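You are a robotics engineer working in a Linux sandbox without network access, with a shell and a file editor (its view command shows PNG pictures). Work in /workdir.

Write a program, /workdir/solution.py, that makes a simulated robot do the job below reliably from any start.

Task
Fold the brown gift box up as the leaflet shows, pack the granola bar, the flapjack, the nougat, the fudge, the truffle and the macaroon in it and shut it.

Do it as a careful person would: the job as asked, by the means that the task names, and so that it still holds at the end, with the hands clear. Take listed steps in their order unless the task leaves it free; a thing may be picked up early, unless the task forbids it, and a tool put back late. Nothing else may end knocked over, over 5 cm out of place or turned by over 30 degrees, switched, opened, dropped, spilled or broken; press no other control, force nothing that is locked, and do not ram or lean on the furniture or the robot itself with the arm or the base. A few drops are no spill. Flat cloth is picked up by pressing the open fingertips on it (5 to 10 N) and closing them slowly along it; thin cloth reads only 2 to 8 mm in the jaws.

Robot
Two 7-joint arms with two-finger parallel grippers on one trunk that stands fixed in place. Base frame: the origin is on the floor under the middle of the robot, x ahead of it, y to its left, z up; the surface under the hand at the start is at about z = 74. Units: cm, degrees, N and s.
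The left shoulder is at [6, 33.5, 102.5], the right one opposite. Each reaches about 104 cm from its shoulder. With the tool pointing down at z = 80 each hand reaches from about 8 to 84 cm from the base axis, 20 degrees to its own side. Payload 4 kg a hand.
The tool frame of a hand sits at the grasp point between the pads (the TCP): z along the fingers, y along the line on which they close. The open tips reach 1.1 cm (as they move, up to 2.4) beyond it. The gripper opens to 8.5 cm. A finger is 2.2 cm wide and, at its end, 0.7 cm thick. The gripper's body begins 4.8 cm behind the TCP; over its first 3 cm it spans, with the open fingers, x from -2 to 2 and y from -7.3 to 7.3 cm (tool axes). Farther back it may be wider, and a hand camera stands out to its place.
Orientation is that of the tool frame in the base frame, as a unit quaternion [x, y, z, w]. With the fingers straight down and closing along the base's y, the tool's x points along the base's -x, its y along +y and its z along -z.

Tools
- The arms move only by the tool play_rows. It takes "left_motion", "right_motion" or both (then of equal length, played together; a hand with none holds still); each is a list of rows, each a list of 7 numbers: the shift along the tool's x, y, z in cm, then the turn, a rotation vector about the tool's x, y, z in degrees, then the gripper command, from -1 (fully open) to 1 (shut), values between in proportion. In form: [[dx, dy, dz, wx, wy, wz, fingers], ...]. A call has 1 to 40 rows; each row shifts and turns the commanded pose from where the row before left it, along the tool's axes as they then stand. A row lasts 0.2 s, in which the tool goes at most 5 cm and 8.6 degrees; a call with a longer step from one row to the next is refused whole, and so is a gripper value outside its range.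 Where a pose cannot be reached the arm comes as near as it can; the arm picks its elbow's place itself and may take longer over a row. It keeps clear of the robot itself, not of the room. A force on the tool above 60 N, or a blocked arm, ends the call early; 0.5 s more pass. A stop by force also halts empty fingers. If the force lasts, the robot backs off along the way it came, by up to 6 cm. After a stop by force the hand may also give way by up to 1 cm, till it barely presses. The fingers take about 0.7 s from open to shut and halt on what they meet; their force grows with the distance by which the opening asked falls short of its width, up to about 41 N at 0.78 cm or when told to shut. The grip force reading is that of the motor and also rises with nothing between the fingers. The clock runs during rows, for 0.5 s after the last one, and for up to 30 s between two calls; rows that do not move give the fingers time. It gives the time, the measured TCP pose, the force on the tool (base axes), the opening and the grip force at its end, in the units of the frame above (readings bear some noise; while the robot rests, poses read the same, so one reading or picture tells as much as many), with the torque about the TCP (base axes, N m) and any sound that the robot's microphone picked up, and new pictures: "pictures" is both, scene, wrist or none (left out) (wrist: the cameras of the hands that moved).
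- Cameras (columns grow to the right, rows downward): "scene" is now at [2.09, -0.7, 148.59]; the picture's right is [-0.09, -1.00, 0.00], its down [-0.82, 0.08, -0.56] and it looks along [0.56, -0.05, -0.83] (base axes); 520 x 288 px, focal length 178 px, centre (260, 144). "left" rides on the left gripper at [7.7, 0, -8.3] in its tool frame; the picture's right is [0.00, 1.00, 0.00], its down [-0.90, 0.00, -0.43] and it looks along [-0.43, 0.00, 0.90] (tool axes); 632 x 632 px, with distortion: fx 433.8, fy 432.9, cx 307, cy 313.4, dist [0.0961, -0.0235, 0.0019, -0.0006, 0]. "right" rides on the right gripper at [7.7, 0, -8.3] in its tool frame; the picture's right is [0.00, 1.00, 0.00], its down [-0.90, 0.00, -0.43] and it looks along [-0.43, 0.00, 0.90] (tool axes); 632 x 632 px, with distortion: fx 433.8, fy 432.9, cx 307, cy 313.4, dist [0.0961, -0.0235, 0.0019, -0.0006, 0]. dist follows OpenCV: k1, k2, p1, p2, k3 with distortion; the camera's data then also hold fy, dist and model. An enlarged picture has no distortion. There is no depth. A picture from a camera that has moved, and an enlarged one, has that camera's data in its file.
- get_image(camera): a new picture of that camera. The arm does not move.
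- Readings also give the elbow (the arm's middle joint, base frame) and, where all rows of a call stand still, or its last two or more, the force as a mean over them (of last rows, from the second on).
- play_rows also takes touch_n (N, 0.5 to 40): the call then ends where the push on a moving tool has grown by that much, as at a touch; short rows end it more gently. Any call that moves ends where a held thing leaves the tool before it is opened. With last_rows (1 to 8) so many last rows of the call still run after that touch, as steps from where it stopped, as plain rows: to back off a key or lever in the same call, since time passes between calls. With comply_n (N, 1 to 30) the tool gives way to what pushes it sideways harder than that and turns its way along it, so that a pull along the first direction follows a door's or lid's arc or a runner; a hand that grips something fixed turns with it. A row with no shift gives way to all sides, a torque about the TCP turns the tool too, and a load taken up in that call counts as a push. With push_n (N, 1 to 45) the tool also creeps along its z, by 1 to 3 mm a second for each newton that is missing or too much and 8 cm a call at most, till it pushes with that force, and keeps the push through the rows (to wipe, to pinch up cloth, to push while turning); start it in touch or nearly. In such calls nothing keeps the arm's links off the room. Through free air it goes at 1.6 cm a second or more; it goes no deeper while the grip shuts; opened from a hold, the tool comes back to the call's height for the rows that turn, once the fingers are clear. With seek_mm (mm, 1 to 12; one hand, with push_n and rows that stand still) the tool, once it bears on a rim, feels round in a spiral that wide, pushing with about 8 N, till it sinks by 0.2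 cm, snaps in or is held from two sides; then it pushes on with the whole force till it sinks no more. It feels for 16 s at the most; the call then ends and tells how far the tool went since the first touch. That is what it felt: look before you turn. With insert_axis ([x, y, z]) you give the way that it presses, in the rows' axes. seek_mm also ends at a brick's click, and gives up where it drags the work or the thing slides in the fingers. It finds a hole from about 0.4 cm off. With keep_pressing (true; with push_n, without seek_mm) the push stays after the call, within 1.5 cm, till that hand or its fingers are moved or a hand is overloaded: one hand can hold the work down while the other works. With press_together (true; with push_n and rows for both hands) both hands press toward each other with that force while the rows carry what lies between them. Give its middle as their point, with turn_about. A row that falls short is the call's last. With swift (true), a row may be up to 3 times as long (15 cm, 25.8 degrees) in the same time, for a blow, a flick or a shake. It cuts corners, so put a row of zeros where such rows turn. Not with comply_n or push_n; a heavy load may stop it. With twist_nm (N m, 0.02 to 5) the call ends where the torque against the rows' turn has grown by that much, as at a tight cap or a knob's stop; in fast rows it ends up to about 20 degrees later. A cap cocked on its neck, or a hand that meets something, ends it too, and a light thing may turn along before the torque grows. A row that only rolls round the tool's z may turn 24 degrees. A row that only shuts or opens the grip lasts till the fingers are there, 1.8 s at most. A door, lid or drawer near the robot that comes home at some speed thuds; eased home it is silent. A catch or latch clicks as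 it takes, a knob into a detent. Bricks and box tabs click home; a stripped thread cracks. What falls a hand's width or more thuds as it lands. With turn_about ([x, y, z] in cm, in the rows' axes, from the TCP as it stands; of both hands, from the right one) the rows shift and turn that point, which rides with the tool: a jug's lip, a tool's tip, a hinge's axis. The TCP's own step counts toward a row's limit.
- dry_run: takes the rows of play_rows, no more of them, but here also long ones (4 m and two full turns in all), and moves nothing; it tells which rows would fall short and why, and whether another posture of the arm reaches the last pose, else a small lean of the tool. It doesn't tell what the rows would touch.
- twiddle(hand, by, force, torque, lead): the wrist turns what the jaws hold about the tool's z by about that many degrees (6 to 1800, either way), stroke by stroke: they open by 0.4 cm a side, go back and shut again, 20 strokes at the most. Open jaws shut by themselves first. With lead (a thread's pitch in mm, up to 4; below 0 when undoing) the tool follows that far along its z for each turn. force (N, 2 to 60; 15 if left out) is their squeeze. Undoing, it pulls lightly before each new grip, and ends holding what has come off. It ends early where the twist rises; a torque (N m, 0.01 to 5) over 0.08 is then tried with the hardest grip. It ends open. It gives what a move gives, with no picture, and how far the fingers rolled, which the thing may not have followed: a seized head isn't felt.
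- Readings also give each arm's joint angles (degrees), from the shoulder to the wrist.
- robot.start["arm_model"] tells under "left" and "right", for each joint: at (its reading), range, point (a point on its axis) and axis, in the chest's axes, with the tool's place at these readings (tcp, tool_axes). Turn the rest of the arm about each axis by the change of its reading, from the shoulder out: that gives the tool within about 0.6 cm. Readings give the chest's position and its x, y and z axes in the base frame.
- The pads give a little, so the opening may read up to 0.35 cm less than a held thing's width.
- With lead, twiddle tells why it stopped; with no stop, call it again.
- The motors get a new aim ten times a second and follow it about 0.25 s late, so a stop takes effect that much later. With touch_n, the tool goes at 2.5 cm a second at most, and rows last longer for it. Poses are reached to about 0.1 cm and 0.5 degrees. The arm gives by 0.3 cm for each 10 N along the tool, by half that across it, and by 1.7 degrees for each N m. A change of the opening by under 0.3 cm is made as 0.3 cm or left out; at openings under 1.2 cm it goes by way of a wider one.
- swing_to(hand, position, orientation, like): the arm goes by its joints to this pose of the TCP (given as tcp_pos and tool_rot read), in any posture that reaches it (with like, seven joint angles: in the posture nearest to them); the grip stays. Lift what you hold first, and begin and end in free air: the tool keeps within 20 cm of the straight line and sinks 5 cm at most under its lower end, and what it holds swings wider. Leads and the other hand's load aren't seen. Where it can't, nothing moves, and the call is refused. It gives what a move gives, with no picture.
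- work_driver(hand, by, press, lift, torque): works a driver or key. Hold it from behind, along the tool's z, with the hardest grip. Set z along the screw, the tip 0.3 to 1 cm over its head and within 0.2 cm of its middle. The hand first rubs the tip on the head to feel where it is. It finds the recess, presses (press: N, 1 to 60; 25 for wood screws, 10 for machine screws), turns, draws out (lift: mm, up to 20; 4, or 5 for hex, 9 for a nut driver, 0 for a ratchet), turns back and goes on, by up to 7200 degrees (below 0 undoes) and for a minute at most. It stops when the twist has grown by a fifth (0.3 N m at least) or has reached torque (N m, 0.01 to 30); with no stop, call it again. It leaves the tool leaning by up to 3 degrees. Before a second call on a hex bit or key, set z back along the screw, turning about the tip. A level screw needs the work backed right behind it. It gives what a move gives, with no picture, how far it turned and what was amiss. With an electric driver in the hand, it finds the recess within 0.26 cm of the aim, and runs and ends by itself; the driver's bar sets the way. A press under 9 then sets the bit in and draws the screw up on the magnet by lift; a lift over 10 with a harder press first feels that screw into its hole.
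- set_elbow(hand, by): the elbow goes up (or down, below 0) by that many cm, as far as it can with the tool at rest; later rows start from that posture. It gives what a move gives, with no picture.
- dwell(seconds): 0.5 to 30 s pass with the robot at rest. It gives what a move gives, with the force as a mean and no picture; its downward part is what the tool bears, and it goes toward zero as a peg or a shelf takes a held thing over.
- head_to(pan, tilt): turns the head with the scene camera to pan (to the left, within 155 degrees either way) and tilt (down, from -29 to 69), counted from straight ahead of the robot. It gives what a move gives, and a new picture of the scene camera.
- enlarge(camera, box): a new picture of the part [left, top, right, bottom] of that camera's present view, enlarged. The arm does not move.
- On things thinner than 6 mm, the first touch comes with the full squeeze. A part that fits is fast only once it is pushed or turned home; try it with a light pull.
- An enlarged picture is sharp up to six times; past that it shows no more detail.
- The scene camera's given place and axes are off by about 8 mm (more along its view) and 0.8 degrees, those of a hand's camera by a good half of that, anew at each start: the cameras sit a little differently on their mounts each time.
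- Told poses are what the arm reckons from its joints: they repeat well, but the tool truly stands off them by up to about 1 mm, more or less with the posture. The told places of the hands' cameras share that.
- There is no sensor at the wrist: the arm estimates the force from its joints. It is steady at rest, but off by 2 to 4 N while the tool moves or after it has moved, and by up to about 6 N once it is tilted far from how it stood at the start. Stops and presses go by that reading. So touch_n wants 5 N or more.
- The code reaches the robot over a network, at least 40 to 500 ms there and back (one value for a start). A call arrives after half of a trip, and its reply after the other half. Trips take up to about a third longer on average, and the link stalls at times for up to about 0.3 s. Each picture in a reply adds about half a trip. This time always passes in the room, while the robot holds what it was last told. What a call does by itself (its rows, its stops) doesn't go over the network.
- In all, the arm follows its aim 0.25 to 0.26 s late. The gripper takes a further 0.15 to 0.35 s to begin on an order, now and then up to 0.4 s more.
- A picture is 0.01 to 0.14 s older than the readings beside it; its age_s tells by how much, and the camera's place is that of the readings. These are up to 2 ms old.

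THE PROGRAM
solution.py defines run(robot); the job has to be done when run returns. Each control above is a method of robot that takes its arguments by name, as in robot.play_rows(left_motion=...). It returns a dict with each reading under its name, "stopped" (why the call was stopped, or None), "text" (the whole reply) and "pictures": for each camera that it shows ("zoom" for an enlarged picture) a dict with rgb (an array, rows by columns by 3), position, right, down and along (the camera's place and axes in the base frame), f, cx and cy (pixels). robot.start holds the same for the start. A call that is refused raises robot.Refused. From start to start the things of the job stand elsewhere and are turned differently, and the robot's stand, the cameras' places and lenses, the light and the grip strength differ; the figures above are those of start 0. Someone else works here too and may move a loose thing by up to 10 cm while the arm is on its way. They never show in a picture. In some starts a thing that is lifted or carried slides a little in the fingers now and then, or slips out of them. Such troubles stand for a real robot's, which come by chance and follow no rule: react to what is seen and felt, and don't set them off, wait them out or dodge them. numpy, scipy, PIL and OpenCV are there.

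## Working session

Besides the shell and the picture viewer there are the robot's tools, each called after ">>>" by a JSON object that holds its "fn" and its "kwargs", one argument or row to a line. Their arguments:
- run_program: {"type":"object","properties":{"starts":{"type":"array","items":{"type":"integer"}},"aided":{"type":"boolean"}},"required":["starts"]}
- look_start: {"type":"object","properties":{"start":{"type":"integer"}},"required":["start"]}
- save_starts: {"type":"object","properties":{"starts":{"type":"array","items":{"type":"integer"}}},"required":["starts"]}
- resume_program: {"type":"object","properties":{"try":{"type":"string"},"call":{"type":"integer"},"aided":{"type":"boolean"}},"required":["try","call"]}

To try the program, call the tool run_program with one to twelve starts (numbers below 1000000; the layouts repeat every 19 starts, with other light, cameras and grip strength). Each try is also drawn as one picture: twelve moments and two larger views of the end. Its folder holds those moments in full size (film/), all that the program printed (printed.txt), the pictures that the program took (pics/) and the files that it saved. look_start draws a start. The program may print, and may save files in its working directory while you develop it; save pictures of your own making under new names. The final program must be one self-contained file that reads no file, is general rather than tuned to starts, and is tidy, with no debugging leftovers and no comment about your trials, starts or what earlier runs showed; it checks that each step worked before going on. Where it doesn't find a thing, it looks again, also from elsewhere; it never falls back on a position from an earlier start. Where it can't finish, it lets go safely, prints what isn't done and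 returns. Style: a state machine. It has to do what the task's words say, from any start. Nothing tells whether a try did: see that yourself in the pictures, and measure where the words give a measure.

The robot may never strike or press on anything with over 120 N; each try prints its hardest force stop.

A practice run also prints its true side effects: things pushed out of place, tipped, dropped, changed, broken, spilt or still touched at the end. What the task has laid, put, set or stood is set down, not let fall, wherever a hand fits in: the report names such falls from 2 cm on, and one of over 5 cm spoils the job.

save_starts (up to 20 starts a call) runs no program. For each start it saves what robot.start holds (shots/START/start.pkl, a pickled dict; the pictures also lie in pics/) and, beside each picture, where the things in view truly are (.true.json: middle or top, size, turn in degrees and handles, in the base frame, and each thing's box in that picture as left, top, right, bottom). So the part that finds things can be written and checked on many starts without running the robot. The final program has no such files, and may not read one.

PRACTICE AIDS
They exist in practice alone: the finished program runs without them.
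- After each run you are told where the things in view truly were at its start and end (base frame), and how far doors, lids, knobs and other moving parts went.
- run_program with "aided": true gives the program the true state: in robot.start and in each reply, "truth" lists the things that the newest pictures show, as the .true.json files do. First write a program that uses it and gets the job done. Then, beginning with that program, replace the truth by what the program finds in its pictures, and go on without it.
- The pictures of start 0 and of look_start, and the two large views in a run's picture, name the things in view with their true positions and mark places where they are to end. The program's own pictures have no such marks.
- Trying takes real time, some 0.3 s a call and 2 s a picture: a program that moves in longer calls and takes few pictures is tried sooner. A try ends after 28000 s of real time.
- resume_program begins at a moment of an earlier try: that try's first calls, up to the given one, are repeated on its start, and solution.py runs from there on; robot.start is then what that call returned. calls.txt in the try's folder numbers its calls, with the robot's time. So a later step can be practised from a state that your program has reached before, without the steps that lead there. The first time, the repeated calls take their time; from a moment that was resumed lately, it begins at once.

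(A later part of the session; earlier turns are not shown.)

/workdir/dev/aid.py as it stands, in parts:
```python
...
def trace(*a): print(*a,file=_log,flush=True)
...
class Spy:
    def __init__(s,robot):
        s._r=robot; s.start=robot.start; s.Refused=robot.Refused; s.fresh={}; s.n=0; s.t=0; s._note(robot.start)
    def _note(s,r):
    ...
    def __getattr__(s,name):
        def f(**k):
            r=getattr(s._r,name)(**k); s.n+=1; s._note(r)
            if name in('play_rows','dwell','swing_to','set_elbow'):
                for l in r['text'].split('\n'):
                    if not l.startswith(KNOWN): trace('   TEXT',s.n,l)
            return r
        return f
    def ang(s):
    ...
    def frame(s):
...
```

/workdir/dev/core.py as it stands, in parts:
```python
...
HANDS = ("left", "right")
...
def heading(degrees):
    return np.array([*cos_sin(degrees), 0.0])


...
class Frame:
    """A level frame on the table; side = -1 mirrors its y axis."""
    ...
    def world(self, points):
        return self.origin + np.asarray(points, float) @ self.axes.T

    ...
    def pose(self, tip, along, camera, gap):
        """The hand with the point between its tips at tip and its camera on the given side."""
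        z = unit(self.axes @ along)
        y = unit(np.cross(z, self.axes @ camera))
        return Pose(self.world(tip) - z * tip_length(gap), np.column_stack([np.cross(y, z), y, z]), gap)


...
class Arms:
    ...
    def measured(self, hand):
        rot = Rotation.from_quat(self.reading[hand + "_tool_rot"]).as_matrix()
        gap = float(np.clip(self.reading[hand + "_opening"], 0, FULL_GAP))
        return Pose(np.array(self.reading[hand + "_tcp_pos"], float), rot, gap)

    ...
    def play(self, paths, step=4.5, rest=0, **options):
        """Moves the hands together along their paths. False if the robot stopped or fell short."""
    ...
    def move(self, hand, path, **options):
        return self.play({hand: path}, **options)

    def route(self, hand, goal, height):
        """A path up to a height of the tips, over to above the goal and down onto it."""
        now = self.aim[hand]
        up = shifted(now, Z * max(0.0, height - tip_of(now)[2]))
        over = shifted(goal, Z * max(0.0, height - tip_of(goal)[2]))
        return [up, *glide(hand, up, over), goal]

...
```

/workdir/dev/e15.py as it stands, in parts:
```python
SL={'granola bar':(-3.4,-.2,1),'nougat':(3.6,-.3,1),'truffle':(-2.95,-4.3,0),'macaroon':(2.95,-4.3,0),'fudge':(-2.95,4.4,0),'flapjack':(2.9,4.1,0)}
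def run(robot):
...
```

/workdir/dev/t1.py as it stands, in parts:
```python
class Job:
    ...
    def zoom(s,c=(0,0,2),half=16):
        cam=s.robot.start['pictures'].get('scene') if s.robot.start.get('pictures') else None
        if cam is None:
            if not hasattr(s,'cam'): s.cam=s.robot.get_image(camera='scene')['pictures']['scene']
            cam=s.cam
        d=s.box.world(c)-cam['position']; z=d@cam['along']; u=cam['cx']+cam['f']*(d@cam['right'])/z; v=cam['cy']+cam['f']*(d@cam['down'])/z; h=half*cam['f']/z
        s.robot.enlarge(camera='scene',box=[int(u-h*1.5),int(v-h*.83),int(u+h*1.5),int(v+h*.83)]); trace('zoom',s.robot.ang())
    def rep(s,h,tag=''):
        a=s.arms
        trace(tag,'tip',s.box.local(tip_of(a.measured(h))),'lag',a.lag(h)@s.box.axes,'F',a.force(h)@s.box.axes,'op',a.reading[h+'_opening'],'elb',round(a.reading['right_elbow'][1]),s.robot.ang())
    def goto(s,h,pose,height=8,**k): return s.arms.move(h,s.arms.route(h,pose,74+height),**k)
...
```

View /workdir/tmp/a.png

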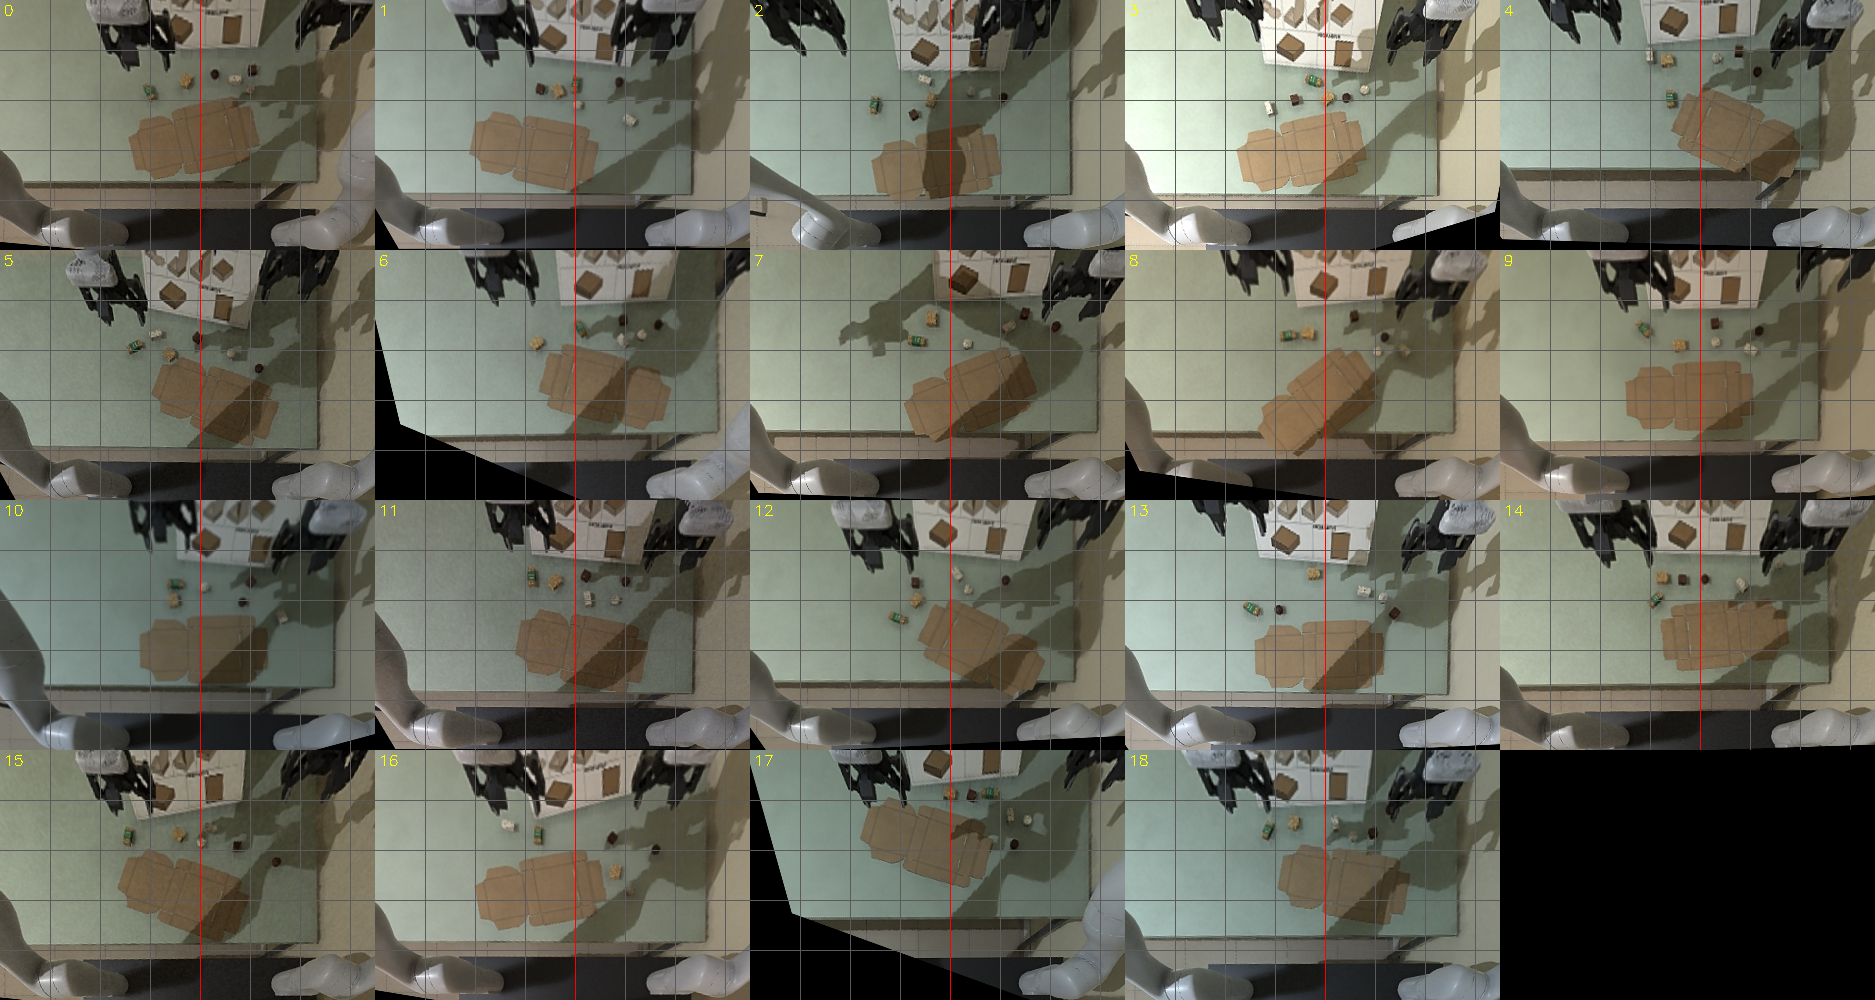

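```bash
cd /workdir
python - <<'E'
import re
s=open('/workdir/dev/aid.py').read()
s=s.replace("""            return r
        return f""","""            if r.get('pictures') and r.get('truth'): s.seen[s.n]=s.fresh; pickle.dump(s.seen,open('truth.pkl','wb'))
            return r
        return f""").replace("s.fresh={}; s.n=0;","s.fresh={}; s.seen={}; s.n=0;")
open('/workdir/dev/aid.py','w').write(s)
E
cat > dev/e16.py <<'E'
def run(robot):
    s=Job(robot); a=s.arms; T=Frame([0,0,74.]); sg={'left':1,'right':-1}
    def home(hs=HANDS): a.play({h:a.route(h,T.pose((32,28*sg[h],33),-Z,X,0),100) for h in hs})
    home(); s.rep('right','home')
    cam=s.robot.head_to(pan=0,tilt=56)['pictures']['scene']; things=dict(s.robot.fresh); s.box=s.robot.frame()
    def zoom(P):
        d=np.array(P,float)-cam['position']; z=d@cam['along']; u=cam['cx']+cam['f']*(d@cam['right'])/z; v=cam['cy']+cam['f']*(d@cam['down'])/z
        r=s.robot.enlarge(camera='scene',box=[int(u.min()),int(v.min()),int(u.max())+1,int(v.max())+1]); p=r['pictures']['zoom']; trace('zoom',u.max()-u.min(),v.max()-v.min(),p['rgb'].shape,p['f'],p.keys())
    blank=lambda: zoom(s.box.world([(x,y,0) for x in(-16,16) for y in(-21,35)]))
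    blank()
    zoom([(20,45,74),(20,-45,74),(88,0,74)])
    for y in(-18,14): zoom([(50,y-20,74),(50,y+20,74),(84,y,74)])
    for h in HANDS:
        own=s.own(h); mid=7+own[1]*8
        for az,z,yy in((15,24,mid),(-100,20,mid+own[1]*6),(-30,7,7+own[1]*17)):
            c=s.box.world((0 if z>10 else 6,yy,0)); s.goto(h,T.pose((c[0],c[1],z),-Z,heading(az*sg[h]),8.5),20,rest=1); s.rep(h,'view'); r=s.robot.get_image(camera=h); p=r['pictures'][h]
            m=a.measured(h); trace(h,'cam in tool',m.rot.T@(np.array(p['position'])-m.pos),m.rot.T@np.array(p['along']),p.get('age_s'),p.get('dist'))
        home([h])
    for n in('granola bar','flapjack','nougat','fudge','truffle','macaroon'):
        if n not in things: trace('missing',n); continue
        t=things[n]; c=np.array(t['centre']); h='left' if c[1]>0 else 'right'
        if n in('granola bar','nougat','truffle'):
            s.goto(h,T.pose((c[0]-6,c[1],12),-Z,heading(-80*sg[h]),6),20,rest=1); s.rep(h,n); s.robot.get_image(camera=h); home([h])
    s.robot.get_image(camera='scene'); s.box=s.robot.frame(); h='left'
    v=int(s.box.origin[0]*10)%3; gap=(7,7,4)[v]; depth=(.2,.45,.45)[v]; trace('variant',gap,depth)
    P=lambda f,z: f.pose((0,5,z),-Z,X,gap)
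    s.goto(h,P(s.box,1.5),12); a.move(h,[P(s.box,.3-depth)],step=.4,rest=1); s.rep(h,'press')
    goal=Frame(s.box.origin+(-2,8,0),s.box.yaw-np.sign(s.box.yaw)*max(10,abs(s.box.yaw)),s.box.side); trace('goal',goal.origin,goal.yaw)
    a.move(h,[P(Frame(s.box.origin+t*(goal.origin-s.box.origin),s.box.yaw+t*(goal.yaw-s.box.yaw),goal.side),.3-depth) for t in np.linspace(0,1,12)],rest=1); s.rep(h,'dragged')
    home([h]); s.robot.get_image(camera='scene'); s.box=s.robot.frame(); trace('got',s.box.origin,s.box.yaw); blank()
E
dev/mk dev/e16.py
```

```text
(no output)
```

>>> {"fn": "run_program", "kwargs": {
  "starts": [22,23,24,27,29,30,31,36],
  "aided": true
}}

```text
start 22: the program ran to its end; ended at 69 s after 36 calls; force stops 0; side effects: none; picture: runs/034_start22/film.png
truly, at the start (base frame, cm): brown gift box middle [40.7, 1.5, 74.1], turned 12.0 degrees; granola bar middle [67.7, 3.6, 74.8], turned -18.0 degrees; brown gift box inside top [40.6, 1.7, 74.3], turned 12.0 degrees; flapjack middle [60.5, -2.0, 74.9], turned 47.0 degrees; nougat middle [56.0, 21.2, 75.0], turned 107.0 degrees; fudge middle [59.7, 11.0, 75.0], turned -165.0 degrees; truffle middle [61.0, -9.6, 75.1], turned -59.0 degrees; macaroon middle [64.1, -16.8, 75.1], turned 28.0 degrees; brown gift box back wall middle [38.4, 11.9, 74.1], turned to -0.0 degrees (shut 90.0, open 0.0); brown gift box inner wall middle [44.1, -14.1, 74.1], turned to 0.0 degrees (shut 90.0, open 0.0); brown gift box right back ear middle [49.2, 14.2, 74.1], turned to 0.0 degrees (shut 90.0, open 0.0); brown gift box wall top middle [43.5, -11.5, 74.1], turned to -0.0 degrees (shut 90.0, open 0.0); brown gift box right lid wing middle [46.0, 24.1, 74.1], turned to 0.0 degrees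 (shut 90.0, open 0.0); brown gift box lid middle [36.2, 21.7, 74.1], turned to 0.0 degrees (shut 90.0, open 0.0); brown gift box front wall middle [42.9, -8.8, 74.1], turned to -0.0 degrees (shut 90.0, open 0.0); brown gift box left front ear middle [32.2, -11.3, 74.1], turned to -0.0 degrees (shut 90.0, open 0.0)
truly, at the end (base frame, cm): brown gift box middle [39.1, 7.7, 74.2], turned 5.0 degrees; granola bar middle [67.7, 3.6, 74.8], turned -18.0 degrees; brown gift box inside top [39.1, 7.9, 74.3], turned 5.0 degrees; flapjack middle [60.5, -2.0, 74.9], turned 47.0 degrees; nougat middle [56.0, 21.2, 75.0], turned 107.0 degrees; fudge middle [59.7, 11.0, 75.0], turned -165.0 degrees; truffle middle [61.0, -9.6, 75.1], turned -59.0 degrees; brown gift box back wall middle [38.1, 18.3, 74.2], turned to -0.0 degrees (shut 90.0, open 0.0); brown gift box right back ear middle [49.1, 19.3, 74.2], turned to 0.0 degrees (shut 90.0, open 0.0); brown gift box left back ear middle [27.1, 17.2, 74.2], turned to 0.0 degrees (shut 90.0, open 0.0); brown gift box right side middle [50.1, 8.8, 74.2], turned to 0.0 degrees (shut 90.0, open 0.0); brown gift box left side middle [28.1, 6.7, 74.2], turned to 0.0 degrees (shut 90.0, open 0.0); brown gift box lid middle [37.2, 28.3, 74.1], turned to 0.0 degrees (shut 90.0, open 0.0); brown gift box right lid wing middle [47.2, 29.5, 74.2], turned to 0.0 degrees (shut 90.0, open 0.0); brown gift box left lid wing middle [27.2, 27.7, 74.2], turned to 0.0 degrees (shut 90.0, open 0.0); brown gift box front wall middle [40.1, -2.8, 74.2], turned to 0.0 degrees (shut 90.0, open 0.0)
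truly, parts that move: brown gift box back wall turns from 90 (shut) to 0 (open) degrees: -0 at the start, -0 to -0 on the way, -0 at the end; brown gift box inner wall turns from 90 (shut) to 0 (open) degrees: 0 at the start, 0 to 0 on the way, 0 at the end; brown gift box right back ear turns from 90 (shut) to 0 (open) degrees: 0 at the start, 0 to 0 on the way, 0 at the end; brown gift box wall top turns from 90 (shut) to 0 (open) degrees: -0 at the start, -0 to -0 on the way, -0 at the end; brown gift box right lid wing turns from 90 (shut) to 0 (open) degrees: 0 at the start, 0 to 0 on the way, 0 at the end; brown gift box lid turns from 90 (shut) to 0 (open) degrees: 0 at the start, 0 to 0 on the way, 0 at the end; brown gift box front wall turns from 90 (shut) to 0 (open) degrees: -0 at the start, -0 to -0 on the way, 0 at the end; brown gift box left front ear turns from 90 (shut) to 0 (open) degrees: -0 at the start, -0 to -0 on the way, -0 at the end

start 23: the program ran to its end; ended at 83 s after 36 calls; force stops 0; side effects: none; picture: runs/034_start23/film.png
truly, at the start (base frame, cm): brown gift box middle [47.1, -8.3, 74.1], turned 157.0 degrees; granola bar middle [58.8, 11.8, 74.8], turned -86.0 degrees; brown gift box inside top [47.1, -8.4, 74.3], turned 157.0 degrees; flapjack middle [73.7, 13.1, 74.9], turned -173.0 degrees; nougat middle [75.3, 19.7, 75.0], turned -87.0 degrees; fudge middle [77.3, -14.9, 75.0], turned 88.0 degrees; truffle middle [69.5, -22.2, 75.1], turned 122.0 degrees; macaroon middle [74.5, -6.3, 75.1], turned -172.0 degrees; brown gift box left back ear middle [53.2, -22.3, 74.1], turned to 0.0 degrees (shut 90.0, open 0.0); brown gift box back wall middle [43.0, -18.0, 74.1], turned to -0.0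 degrees (shut 90.0, open 0.0); brown gift box left lid wing middle [48.2, -31.5, 74.1], turned to 0.0 degrees (shut 90.0, open 0.0); brown gift box inner wall middle [53.4, 6.4, 74.1], turned to -0.0 degrees (shut 90.0, open 0.0); brown gift box lid middle [39.0, -27.3, 74.1], turned to -0.0 degrees (shut 90.0, open 0.0); brown gift box wall top middle [52.4, 4.0, 74.1], turned to -0.0 degrees (shut 90.0, open 0.0); brown gift box left side middle [57.3, -12.6, 74.1], turned to -0.0 degrees (shut 90.0, open 0.0); brown gift box right front ear middle [41.2, 5.9, 74.1], turned to -0.0 degrees (shut 90.0, open 0.0)
truly, at the end (base frame, cm): brown gift box middle [47.0, -4.7, 74.2], turned 160.0 degrees; granola bar middle [58.9, 12.7, 74.8], turned -100.0 degrees; brown gift box inside top [47.0, -4.8, 74.3], turned 160.0 degrees; flapjack middle [73.7, 13.1, 74.9], turned -173.0 degrees; nougat middle [75.3, 19.7, 75.0], turned -87.0 degrees; fudge middle [77.3, -14.9, 75.0], turned 88.0 degrees; truffle middle [69.5, -22.2, 75.1], turned 122.0 degrees; macaroon middle [74.5, -6.3, 75.1], turned -172.0 degrees; brown gift box lid flap middle [36.7, -33.1, 74.1], turned to 0.0 degrees (shut 90.0, open 0.0); brown gift box right lid wing middle [30.4, -20.9, 74.2], turned to 0.0 degrees (shut 90.0, open 0.0); brown gift box lid middle [40.0, -24.1, 74.1], turned to -0.0 degrees (shut 90.0, open 0.0); brown gift box right back ear middle [33.0, -10.8, 74.2], turned to 0.0 degrees (shut 90.0, open 0.0); brown gift box left lid wing middle [49.3, -27.8, 74.2], turned to 0.0 degrees (shut 90.0, open 0.0); brown gift box back wall middle [43.4, -14.6, 74.2], turned to -0.0 degrees (shut 90.0, open 0.0); brown gift box right front ear middle [40.3, 9.2, 74.2], turned to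 0.0 degrees (shut 90.0, open 0.0); brown gift box left back ear middle [53.8, -18.3, 74.2], turned to 0.0 degrees (shut 90.0, open 0.0)
truly, parts that move: brown gift box left back ear turns from 90 (shut) to 0 (open) degrees: 0 at the start, 0 to 0 on the way, 0 at the end; brown gift box back wall turns from 90 (shut) to 0 (open) degrees: -0 at the start, -0 to -0 on the way, -0 at the end; brown gift box left lid wing turns from 90 (shut) to 0 (open) degrees: 0 at the start, 0 to 0 on the way, 0 at the end; brown gift box inner wall turns from 90 (shut) to 0 (open) degrees: -0 at the start, -0 to -0 on the way, -0 at the end; brown gift box lid turns from 90 (shut) to 0 (open) degrees: -0 at the start, -0 to -0 on the way, -0 at the end; brown gift box wall top turns from 90 (shut) to 0 (open) degrees: -0 at the start, -0 to -0 on the way, 0 at the end; brown gift box left side turns from 90 (shut) to 0 (open) degrees: -0 at the start, -0 to -0 on the way, 0 at the end; brown gift box right front ear turns from 90 (shut) to 0 (open) degrees: -0 at the start, -0 to -0 on the way, 0 at the end

start 24: the program ran to its end; ended at 67 s after 36 calls; force stops 0; side effects: none; picture: runs/034_start24/film.png
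truly, at the start (base frame, cm): brown gift box middle [39.6, -11.4, 74.1], turned -20.0 degrees; granola bar middle [63.2, 28.0, 74.8], turned -150.0 degrees; brown gift box inside top [39.7, -11.3, 74.3], turned -20.0 degrees; flapjack middle [60.2, 13.6, 74.9], turned 131.0 degrees; nougat middle [68.0, 19.4, 75.0], turned -164.0 degrees; fudge middle [67.0, 2.4, 75.0], turned 140.0 degrees; truffle middle [54.7, -22.8, 75.1], turned 6.0 degrees; macaroon middle [60.7, -11.3, 75.1], turned 177.0 degrees; brown gift box lid flap middle [49.7, 17.0, 74.1], turned to 0.0 degrees (shut 90.0, open 0.0); brown gift box lid middle [46.5, 8.0, 74.1], turned to 0.0 degrees (shut 90.0, open 0.0); brown gift box right lid wing middle [56.1, 4.9, 74.1], turned to 0.0 degrees (shut 90.0, open 0.0); brown gift box left lid wing middle [37.2, 11.7, 74.1], turned to 0.0 degrees (shut 90.0, open 0.0); brown gift box right front ear middle [46.4, -25.3, 74.1], turned to -0.0 degrees (shut 90.0, open 0.0); brown gift box right side middle [50.0, -15.1, 74.1], turned to 0.0 degrees (shut 90.0, open 0.0); brown gift box front wall middle [36.1, -21.4, 74.1], turned to -0.0 degrees (shut 90.0, open 0.0); brown gift box back wall middle [43.2, -1.5, 74.1], turned to -0.0 degrees (shut 90.0, open 0.0)
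truly, at the end (base frame, cm): brown gift box middle [37.8, -7.5, 74.2], turned -15.0 degrees; granola bar middle [63.2, 28.0, 74.8], turned -150.0 degrees; brown gift box inside top [37.9, -7.3, 74.3], turned -15.0 degrees; flapjack middle [60.2, 13.6, 74.9], turned 131.0 degrees; nougat middle [68.0, 19.4, 75.0], turned -164.0 degrees; fudge middle [67.0, 2.4, 75.0], turned 140.0 degrees; truffle middle [54.7, -22.8, 75.1], turned 6.0 degrees; macaroon middle [60.7, -11.3, 75.1], turned 177.0 degrees; brown gift box inner wall middle [33.6, -22.9, 74.2], turned to 0.0 degrees (shut 90.0, open 0.0); brown gift box wall top middle [34.4, -20.3, 74.2], turned to 0.0 degrees (shut 90.0, open 0.0); brown gift box front wall middle [35.1, -17.7, 74.1], turned to 0.0 degrees (shut 90.0, open 0.0); brown gift box left lid wing middle [33.6, 15.3, 74.2], turned to 0.0 degrees (shut 90.0, open 0.0); brown gift box left front ear middle [24.4, -15.0, 74.2], turned to 0.0 degrees (shut 90.0, open 0.0); brown gift box right front ear middle [45.7, -20.8, 74.2], turned to 0.0 degrees (shut 90.0, open 0.0); brown gift box lid flap middle [45.7, 21.7, 74.1], turned to 0.0 degrees (shut 90.0, open 0.0); brown gift box lid middle [43.2, 12.4, 74.1], turned to 0.0 degrees (shut 90.0, open 0.0)
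truly, parts that move: brown gift box lid flap turns from 90 (shut) to 0 (open) degrees: 0 at the start, 0 to 0 on the way, 0 at the end; brown gift box lid turns from 90 (shut) to 0 (open) degrees: 0 at the start, 0 to 0 on the way, 0 at the end; brown gift box right lid wing turns from 90 (shut) to 0 (open) degrees: 0 at the start, 0 to 0 on the way, 0 at the end; brown gift box left lid wing turns from 90 (shut) to 0 (open) degrees: 0 at the start, 0 to 0 on the way, 0 at the end; brown gift box right front ear turns from 90 (shut) to 0 (open) degrees: -0 at the start, -0 to -0 on the way, 0 at the end; brown gift box right side turns from 90 (shut) to 0 (open) degrees: 0 at the start, 0 to 0 on the way, 0 at the end; brown gift box front wall turns from 90 (shut) to 0 (open) degrees: -0 at the start, -0 to -0 on the way, 0 at the end; brown gift box back wall turns from 90 (shut) to 0 (open) degrees: -0 at the start, -0 to -0 on the way, -0 at the end

start 27: the program ran to its end; ended at 71 s after 36 calls; force stops 0; side effects: none; picture: runs/034_start27/film.png
truly, at the start (base frame, cm): brown gift box middle [42.7, -3.0, 74.1], turned 37.0 degrees; granola bar middle [64.6, 14.4, 74.8], turned -170.0 degrees; brown gift box inside top [42.6, -2.9, 74.3], turned 37.0 degrees; flapjack middle [65.5, 6.2, 74.9], turned 164.0 degrees; nougat middle [59.1, -31.6, 75.0], turned -38.0 degrees; fudge middle [72.5, -11.9, 75.0], turned 14.0 degrees; truffle middle [64.5, -24.0, 75.1], turned 159.0 degrees; macaroon middle [58.7, -21.0, 75.1], turned 91.0 degrees; brown gift box right back ear middle [45.1, 12.1, 74.1], turned to 0.0 degrees (shut 90.0, open 0.0); brown gift box right lid wing middle [37.9, 19.7, 74.1], turned to 0.0 degrees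 (shut 90.0, open 0.0); brown gift box back wall middle [36.2, 5.4, 74.1], turned to -0.0 degrees (shut 90.0, open 0.0); brown gift box right side middle [51.5, 3.7, 74.1], turned to 0.0 degrees (shut 90.0, open 0.0); brown gift box lid middle [30.1, 13.4, 74.1], turned to -0.0 degrees (shut 90.0, open 0.0); brown gift box left front ear middle [40.4, -18.3, 74.1], turned to -0.0 degrees (shut 90.0, open 0.0); brown gift box inner wall middle [52.4, -15.7, 74.1], turned to -0.0 degrees (shut 90.0, open 0.0); brown gift box lid flap middle [24.3, 21.0, 74.1], turned to 0.0 degrees (shut 90.0, open 0.0)
truly, at the end (base frame, cm): brown gift box middle [42.4, 2.0, 74.2], turned 29.0 degrees; granola bar middle [64.6, 14.4, 74.8], turned -170.0 degrees; brown gift box inside top [42.3, 2.1, 74.3], turned 29.0 degrees; flapjack middle [65.5, 6.2, 74.9], turned 164.0 degrees; nougat middle [59.1, -31.6, 75.0], turned -38.0 degrees; fudge middle [72.5, -11.9, 75.0], turned 14.0 degrees; truffle middle [64.5, -24.0, 75.1], turned 159.0 degrees; macaroon middle [58.7, -21.0, 75.1], turned 91.0 degrees; brown gift box lid flap middle [27.8, 28.4, 74.1], turned to 0.0 degrees (shut 90.0, open 0.0); brown gift box lid middle [32.5, 20.0, 74.1], turned to 0.0 degrees (shut 90.0, open 0.0); brown gift box right lid wing middle [41.1, 25.2, 74.2], turned to 0.0 degrees (shut 90.0, open 0.0); brown gift box left lid wing middle [23.5, 15.5, 74.2], turned to 0.0 degrees (shut 90.0, open 0.0); brown gift box left front ear middle [37.9, -12.8, 74.2], turned to 0.0 degrees (shut 90.0, open 0.0); brown gift box back wall middle [37.3, 11.2, 74.1], turned to -0.0 degrees (shut 90.0, open 0.0); brown gift box right back ear middle [47.0, 16.5, 74.2], turned to 0.0 degrees (shut 90.0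, open 0.0); brown gift box left back ear middle [27.7, 5.8, 74.2], turned to 0.0 degrees (shut 90.0, open 0.0)
truly, parts that move: brown gift box right back ear turns from 90 (shut) to 0 (open) degrees: 0 at the start, 0 to 0 on the way, 0 at the end; brown gift box right lid wing turns from 90 (shut) to 0 (open) degrees: 0 at the start, 0 to 0 on the way, 0 at the end; brown gift box back wall turns from 90 (shut) to 0 (open) degrees: -0 at the start, -0 to -0 on the way, -0 at the end; brown gift box right side turns from 90 (shut) to 0 (open) degrees: 0 at the start, 0 to 0 on the way, 0 at the end; brown gift box lid turns from 90 (shut) to 0 (open) degrees: -0 at the start, -0 to -0 on the way, 0 at the end; brown gift box left front ear turns from 90 (shut) to 0 (open) degrees: -0 at the start, -0 to -0 on the way, 0 at the end; brown gift box inner wall turns from 90 (shut) to 0 (open) degrees: -0 at the start, -0 to -0 on the way, -0 at the end; brown gift box lid flap turns from 90 (shut) to 0 (open) degrees: 0 at the start, 0 to 0 on the way, 0 at the end

start 29: the program ran to its end; ended at 69 s after 36 calls; force stops 0; side effects: none; picture: runs/034_start29/film.png
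truly, at the start (base frame, cm): brown gift box middle [41.8, -7.4, 74.1], turned 1.0 degrees; granola bar middle [67.0, 10.8, 74.8], turned 177.0 degrees; brown gift box inside top [41.8, -7.3, 74.3], turned 1.0 degrees; flapjack middle [60.2, 11.6, 74.9], turned 103.0 degrees; nougat middle [54.3, -31.0, 75.0], turned -69.0 degrees; fudge middle [67.8, -18.8, 75.0], turned -131.0 degrees; truffle middle [60.0, -15.6, 75.1], turned -11.0 degrees; macaroon middle [65.5, -0.6, 75.1], turned -177.0 degrees; brown gift box right lid wing middle [51.3, 13.8, 74.1], turned to 0.0 degrees (shut 90.0, open 0.0); brown gift box right back ear middle [52.6, 3.4, 74.1], turned to 0.0 degrees (shut 90.0, open 0.0); brown gift box lid middle [41.3, 13.2, 74.1], turned to 0.0 degrees (shut 90.0, open 0.0); brown gift box lid flap middle [41.0, 22.8, 74.1], turned to 0.0 degrees (shut 90.0, open 0.0); brown gift box back wall middle [41.6, 3.1, 74.1], turned to -0.0 degrees (shut 90.0, open 0.0); brown gift box right side middle [52.9, -7.1, 74.1], turned to 0.0 degrees (shut 90.0, open 0.0); brown gift box left lid wing middle [31.2, 13.2, 74.1], turned to 0.0 degrees (shut 90.0, open 0.0); brown gift box inner wall middle [42.2, -23.4, 74.1], turned to 0.0 degrees (shut 90.0, open 0.0)
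truly, at the end (base frame, cm): brown gift box middle [40.0, -1.3, 74.2], turned -5.0 degrees; granola bar middle [67.0, 10.8, 74.8], turned 177.0 degrees; brown gift box inside top [40.1, -1.2, 74.3], turned -5.0 degrees; flapjack middle [60.2, 11.6, 74.9], turned 103.0 degrees; nougat middle [54.3, -31.0, 75.0], turned -69.0 degrees; fudge middle [67.8, -18.8, 75.0], turned -131.0 degrees; truffle middle [60.0, -15.6, 75.1], turned -11.0 degrees; macaroon middle [65.5, -0.6, 75.1], turned -177.0 degrees; brown gift box left lid wing middle [31.9, 20.4, 74.2], turned to 0.0 degrees (shut 90.0, open 0.0); brown gift box lid flap middle [42.7, 28.8, 74.1], turned to 0.0 degrees (shut 90.0, open 0.0); brown gift box inner wall middle [38.6, -17.3, 74.2], turned to -0.0 degrees (shut 90.0, open 0.0); brown gift box lid middle [41.9, 19.2, 74.1], turned to 0.0 degrees (shut 90.0, open 0.0); brown gift box wall top middle [38.9, -14.6, 74.2], turned to 0.0 degrees (shut 90.0, open 0.0); brown gift box left front ear middle [28.1, -11.1, 74.2], turned to 0.0 degrees (shut 90.0, open 0.0); brown gift box front wall middle [39.1, -11.9, 74.2], turned to 0.0 degrees (shut 90.0, open 0.0); brown gift box left back ear middle [30.0, 10.1, 74.2], turned to 0.0 degrees (shut 90.0, open 0.0)
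truly, parts that move: brown gift box right lid wing turns from 90 (shut) to 0 (open) degrees: 0 at the start, 0 to 0 on the way, 0 at the end; brown gift box right back ear turns from 90 (shut) to 0 (open) degrees: 0 at the start, 0 to 0 on the way, 0 at the end; brown gift box lid turns from 90 (shut) to 0 (open) degrees: 0 at the start, 0 to 0 on the way, 0 at the end; brown gift box lid flap turns from 90 (shut) to 0 (open) degrees: 0 at the start, 0 to 0 on the way, 0 at the end; brown gift box back wall turns from 90 (shut) to 0 (open) degrees: -0 at the start, -0 to -0 on the way, -0 at the end; brown gift box right side turns from 90 (shut) to 0 (open) degrees: 0 at the start, 0 to 0 on the way, 0 at the end; brown gift box left lid wing turns from 90 (shut) to 0 (open) degrees: 0 at the start, 0 to 0 on the way, 0 at the end; brown gift box inner wall turns from 90 (shut) to 0 (open) degrees: 0 at the start, 0 to 0 on the way, -0 at the end

start 30: the program ran to its end; ended at 67 s after 36 calls; force stops 0; side effects: none; picture: runs/034_start30/film.png
truly, at the start (base frame, cm): brown gift box middle [37.5, -9.6, 74.1], turned -11.0 degrees; granola bar middle [65.8, 16.6, 74.8], turned 91.0 degrees; brown gift box inside top [37.5, -9.4, 74.3], turned -11.0 degrees; flapjack middle [64.1, 7.6, 74.9], turned -141.0 degrees; nougat middle [57.6, -5.0, 75.0], turned 98.0 degrees; fudge middle [66.5, -4.2, 75.0], turned -31.0 degrees; truffle middle [64.8, -19.7, 75.1], turned -29.0 degrees; macaroon middle [57.5, -15.5, 75.1], turned -169.0 degrees; brown gift box right lid wing middle [51.2, 9.1, 74.1], turned to 0.0 degrees (shut 90.0, open 0.0); brown gift box lid flap middle [43.0, 20.1, 74.1], turned to 0.0 degrees (shut 90.0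, open 0.0); brown gift box lid middle [41.3, 10.7, 74.1], turned to 0.0 degrees (shut 90.0, open 0.0); brown gift box right back ear middle [50.3, -1.3, 74.1], turned to 0.0 degrees (shut 90.0, open 0.0); brown gift box right front ear middle [46.3, -22.2, 74.1], turned to -0.0 degrees (shut 90.0, open 0.0); brown gift box back wall middle [39.4, 0.8, 74.1], turned to -0.0 degrees (shut 90.0, open 0.0); brown gift box left lid wing middle [31.5, 12.8, 74.1], turned to 0.0 degrees (shut 90.0, open 0.0); brown gift box inner wall middle [34.5, -25.3, 74.1], turned to 0.0 degrees (shut 90.0, open 0.0)
truly, at the end (base frame, cm): brown gift box middle [35.5, -3.6, 74.2], turned -5.0 degrees; granola bar middle [65.8, 16.6, 74.8], turned 91.0 degrees; brown gift box inside top [35.5, -3.4, 74.3], turned -5.0 degrees; flapjack middle [64.1, 7.6, 74.9], turned -141.0 degrees; nougat middle [57.6, -5.0, 75.0], turned 98.0 degrees; fudge middle [66.5, -4.2, 75.0], turned -31.0 degrees; truffle middle [64.8, -19.7, 75.1], turned -29.0 degrees; macaroon middle [57.5, -15.5, 75.1], turned -169.0 degrees; brown gift box lid flap middle [38.3, 26.5, 74.1], turned to 0.0 degrees (shut 90.0, open 0.0); brown gift box inner wall middle [33.9, -19.5, 74.2], turned to -0.0 degrees (shut 90.0, open 0.0); brown gift box left lid wing middle [27.5, 18.2, 74.2], turned to 0.0 degrees (shut 90.0, open 0.0); brown gift box wall top middle [34.2, -16.8, 74.2], turned to -0.0 degrees (shut 90.0, open 0.0); brown gift box lid middle [37.4, 17.0, 74.2], turned to -0.0 degrees (shut 90.0, open 0.0); brown gift box front wall middle [34.5, -14.1, 74.2], turned to 0.0 degrees (shut 90.0, open 0.0); brown gift box left front ear middle [23.4, -13.2, 74.2], turned to 0.0 degrees (shut 90.0, open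 0.0); brown gift box right front ear middle [45.5, -15.3, 74.2], turned to 0.0 degrees (shut 90.0, open 0.0)
truly, parts that move: brown gift box right lid wing turns from 90 (shut) to 0 (open) degrees: 0 at the start, 0 to 0 on the way, 0 at the end; brown gift box lid flap turns from 90 (shut) to 0 (open) degrees: 0 at the start, 0 to 0 on the way, 0 at the end; brown gift box lid turns from 90 (shut) to 0 (open) degrees: 0 at the start, 0 to 0 on the way, -0 at the end; brown gift box right back ear turns from 90 (shut) to 0 (open) degrees: 0 at the start, 0 to 0 on the way, 0 at the end; brown gift box right front ear turns from 90 (shut) to 0 (open) degrees: -0 at the start, -0 to -0 on the way, 0 at the end; brown gift box back wall turns from 90 (shut) to 0 (open) degrees: -0 at the start, -0 to -0 on the way, 0 at the end; brown gift box left lid wing turns from 90 (shut) to 0 (open) degrees: 0 at the start, 0 to 0 on the way, 0 at the end; brown gift box inner wall turns from 90 (shut) to 0 (open) degrees: 0 at the start, 0 to 0 on the way, -0 at the end

start 31: the program ran to its end; ended at 75 s after 36 calls; force stops 0; side effects: none; picture: runs/034_start31/film.png
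truly, at the start (base frame, cm): brown gift box middle [43.2, -8.3, 74.1], turned 155.0 degrees; granola bar middle [52.0, 19.6, 74.8], turned 159.0 degrees; brown gift box inside top [43.1, -8.5, 74.3], turned 155.0 degrees; flapjack middle [58.9, 12.0, 74.9], turned 46.0 degrees; nougat middle [69.4, -4.4, 75.0], turned -54.0 degrees; fudge middle [66.1, 12.3, 75.0], turned -3.0 degrees; truffle middle [67.5, -23.9, 75.1], turned -93.0 degrees; macaroon middle [63.3, -8.6, 75.1], turned 178.0 degrees; brown gift box left back ear middle [48.7, -22.5, 74.1], turned to 0.0 degrees (shut 90.0, open 0.0); brown gift box left lid wing middle [43.3, -31.5, 74.1], turned to 0.0 degrees (shut 90.0, open 0.0); brown gift box back wall middle [38.7, -17.9, 74.1], turned to -0.0 degrees (shut 90.0, open 0.0); brown gift box left side middle [53.2, -13.0, 74.1], turned to -0.0 degrees (shut 90.0, open 0.0); brown gift box right front ear middle [37.8, 6.1, 74.1], turned to -0.0 degrees (shut 90.0, open 0.0); brown gift box lid middle [34.4, -26.9, 74.1], turned to -0.0 degrees (shut 90.0, open 0.0); brown gift box inner wall middle [50.0, 6.2, 74.1], turned to 0.0 degrees (shut 90.0, open 0.0); brown gift box wall top middle [48.9, 3.7, 74.1], turned to -0.0 degrees (shut 90.0, open 0.0)
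truly, at the end (base frame, cm): brown gift box middle [42.4, -3.3, 74.1], turned 163.0 degrees; granola bar middle [52.0, 19.6, 74.8], turned 159.0 degrees; brown gift box inside top [42.3, -3.4, 74.3], turned 163.0 degrees; flapjack middle [58.9, 12.0, 74.9], turned 46.0 degrees; nougat middle [69.4, -4.4, 75.0], turned -54.0 degrees; fudge middle [66.1, 12.3, 75.0], turned -3.0 degrees; macaroon middle [63.3, -8.6, 75.1], turned 178.0 degrees; brown gift box lid flap middle [33.3, -32.1, 74.1], turned to 0.0 degrees (shut 90.0, open 0.0); brown gift box lid middle [36.2, -22.9, 74.1], turned to -0.0 degrees (shut 90.0, open 0.0); brown gift box right lid wing middle [26.5, -20.2, 74.1], turned to 0.0 degrees (shut 90.0, open 0.0); brown gift box left lid wing middle [45.7, -26.3, 74.2], turned to 0.0 degrees (shut 90.0, open 0.0); brown gift box back wall middle [39.2, -13.4, 74.1], turned to 0.0 degrees (shut 90.0, open 0.0); brown gift box right front ear middle [35.1, 10.3, 74.2], turned to 0.0 degrees (shut 90.0, open 0.0); brown gift box right back ear middle [28.7, -10.0, 74.2], turned to 0.0 degrees (shut 90.0, open 0.0); brown gift box left back ear middle [49.8, -16.6, 74.2], turned to 0.0 degrees (shut 90.0, open 0.0); brown gift box inner wall middle [47.2, 12.0, 74.2], turned to -0.0 degrees (shut 90.0, open 0.0)
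truly, parts that move: brown gift box left back ear turns from 90 (shut) to 0 (open) degrees: 0 at the start, 0 to 0 on the way, 0 at the end; brown gift box left lid wing turns from 90 (shut) to 0 (open) degrees: 0 at the start, 0 to 0 on the way, 0 at the end; brown gift box back wall turns from 90 (shut) to 0 (open) degrees: -0 at the start, -0 to -0 on the way, 0 at the end; brown gift box left side turns from 90 (shut) to 0 (open) degrees: -0 at the start, -0 to -0 on the way, 0 at the end; brown gift box right front ear turns from 90 (shut) to 0 (open) degrees: -0 at the start, -0 to -0 on the way, 0 at the end; brown gift box lid turns from 90 (shut) to 0 (open) degrees: -0 at the start, -0 to -0 on the way, -0 at the end; brown gift box inner wall turns from 90 (shut) to 0 (open) degrees: 0 at the start, 0 to 0 on the way, -0 at the end; brown gift box wall top turns from 90 (shut) to 0 (open) degrees: -0 at the start, -0 to -0 on the way, -0 at the end

start 36: the program ran to its end; ended at 77 s after 36 calls; force stops 0; side effects: none; picture: runs/034_start36/film.png
truly, at the start (base frame, cm): brown gift box middle [60.1, 1.0, 74.1], turned -17.0 degrees; granola bar middle [80.0, -17.1, 74.8], turned -2.0 degrees; brown gift box inside top [60.1, 1.1, 74.3], turned -17.0 degrees; flapjack middle [79.6, -1.5, 74.9], turned 173.0 degrees; nougat middle [71.1, -25.1, 75.0], turned -90.0 degrees; fudge middle [78.9, -10.0, 75.0], turned -110.0 degrees; truffle middle [60.3, -26.8, 75.1], turned 48.0 degrees; macaroon middle [69.4, -31.8, 75.1], turned 90.0 degrees; brown gift box left back ear middle [52.5, 14.2, 74.1], turned to 0.0 degrees (shut 90.0, open 0.0); brown gift box left side middle [49.4, 4.1, 74.1], turned to 0.0 degrees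 (shut 90.0, open 0.0); brown gift box left lid wing middle [56.4, 23.9, 74.1], turned to 0.0 degrees (shut 90.0, open 0.0); brown gift box inner wall middle [55.5, -14.4, 74.1], turned to 0.0 degrees (shut 90.0, open 0.0); brown gift box back wall middle [63.1, 11.1, 74.1], turned to -0.0 degrees (shut 90.0, open 0.0); brown gift box left front ear middle [46.4, -6.2, 74.1], turned to -0.0 degrees (shut 90.0, open 0.0); brown gift box wall top middle [56.3, -11.8, 74.1], turned to -0.0 degrees (shut 90.0, open 0.0); brown gift box lid middle [65.9, 20.7, 74.1], turned to 0.0 degrees (shut 90.0, open 0.0)
truly, at the end (base frame, cm): brown gift box middle [58.2, 5.9, 74.2], turned -11.0 degrees; granola bar middle [80.0, -17.1, 74.8], turned -2.0 degrees; brown gift box inside top [58.3, 6.0, 74.3], turned -11.0 degrees; flapjack middle [79.6, -1.5, 74.9], turned 173.0 degrees; nougat middle [71.1, -25.1, 75.0], turned -90.0 degrees; fudge middle [78.9, -10.0, 75.0], turned -110.0 degrees; truffle middle [60.3, -26.8, 75.1], turned 48.0 degrees; macaroon middle [69.4, -31.8, 75.1], turned 90.0 degrees; brown gift box left back ear middle [49.4, 18.3, 74.2], turned to 0.0 degrees (shut 90.0, open 0.0); brown gift box left lid wing middle [52.3, 28.3, 74.2], turned to 0.0 degrees (shut 90.0, open 0.0); brown gift box left side middle [47.4, 8.0, 74.2], turned to 0.0 degrees (shut 90.0, open 0.0)
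truly, parts that move: brown gift box left back ear turns from 90 (shut) to 0 (open) degrees: 0 at the start, 0 to 0 on the way, 0 at the end; brown gift box left side turns from 90 (shut) to 0 (open) degrees: 0 at the start, 0 to 0 on the way, 0 at the end; brown gift box left lid wing turns from 90 (shut) to 0 (open) degrees: 0 at the start, 0 to 0 on the way, 0 at the end; brown gift box inner wall turns from 90 (shut) to 0 (open) degrees: 0 at the start, 0 to 0 on the way, 0 at the end; brown gift box back wall turns from 90 (shut) to 0 (open) degrees: -0 at the start, -0 to -0 on the way, -0 at the end; brown gift box left front ear turns from 90 (shut) to 0 (open) degrees: -0 at the start, -0 to -0 on the way, -0 at the end; brown gift box wall top turns from 90 (shut) to 0 (open) degrees: -0 at the start, -0 to -0 on the way, -0 at the end; brown gift box lid turns from 90 (shut) to 0 (open) degrees: 0 at the start, 0 to 0 on the way, 0 at the end
```

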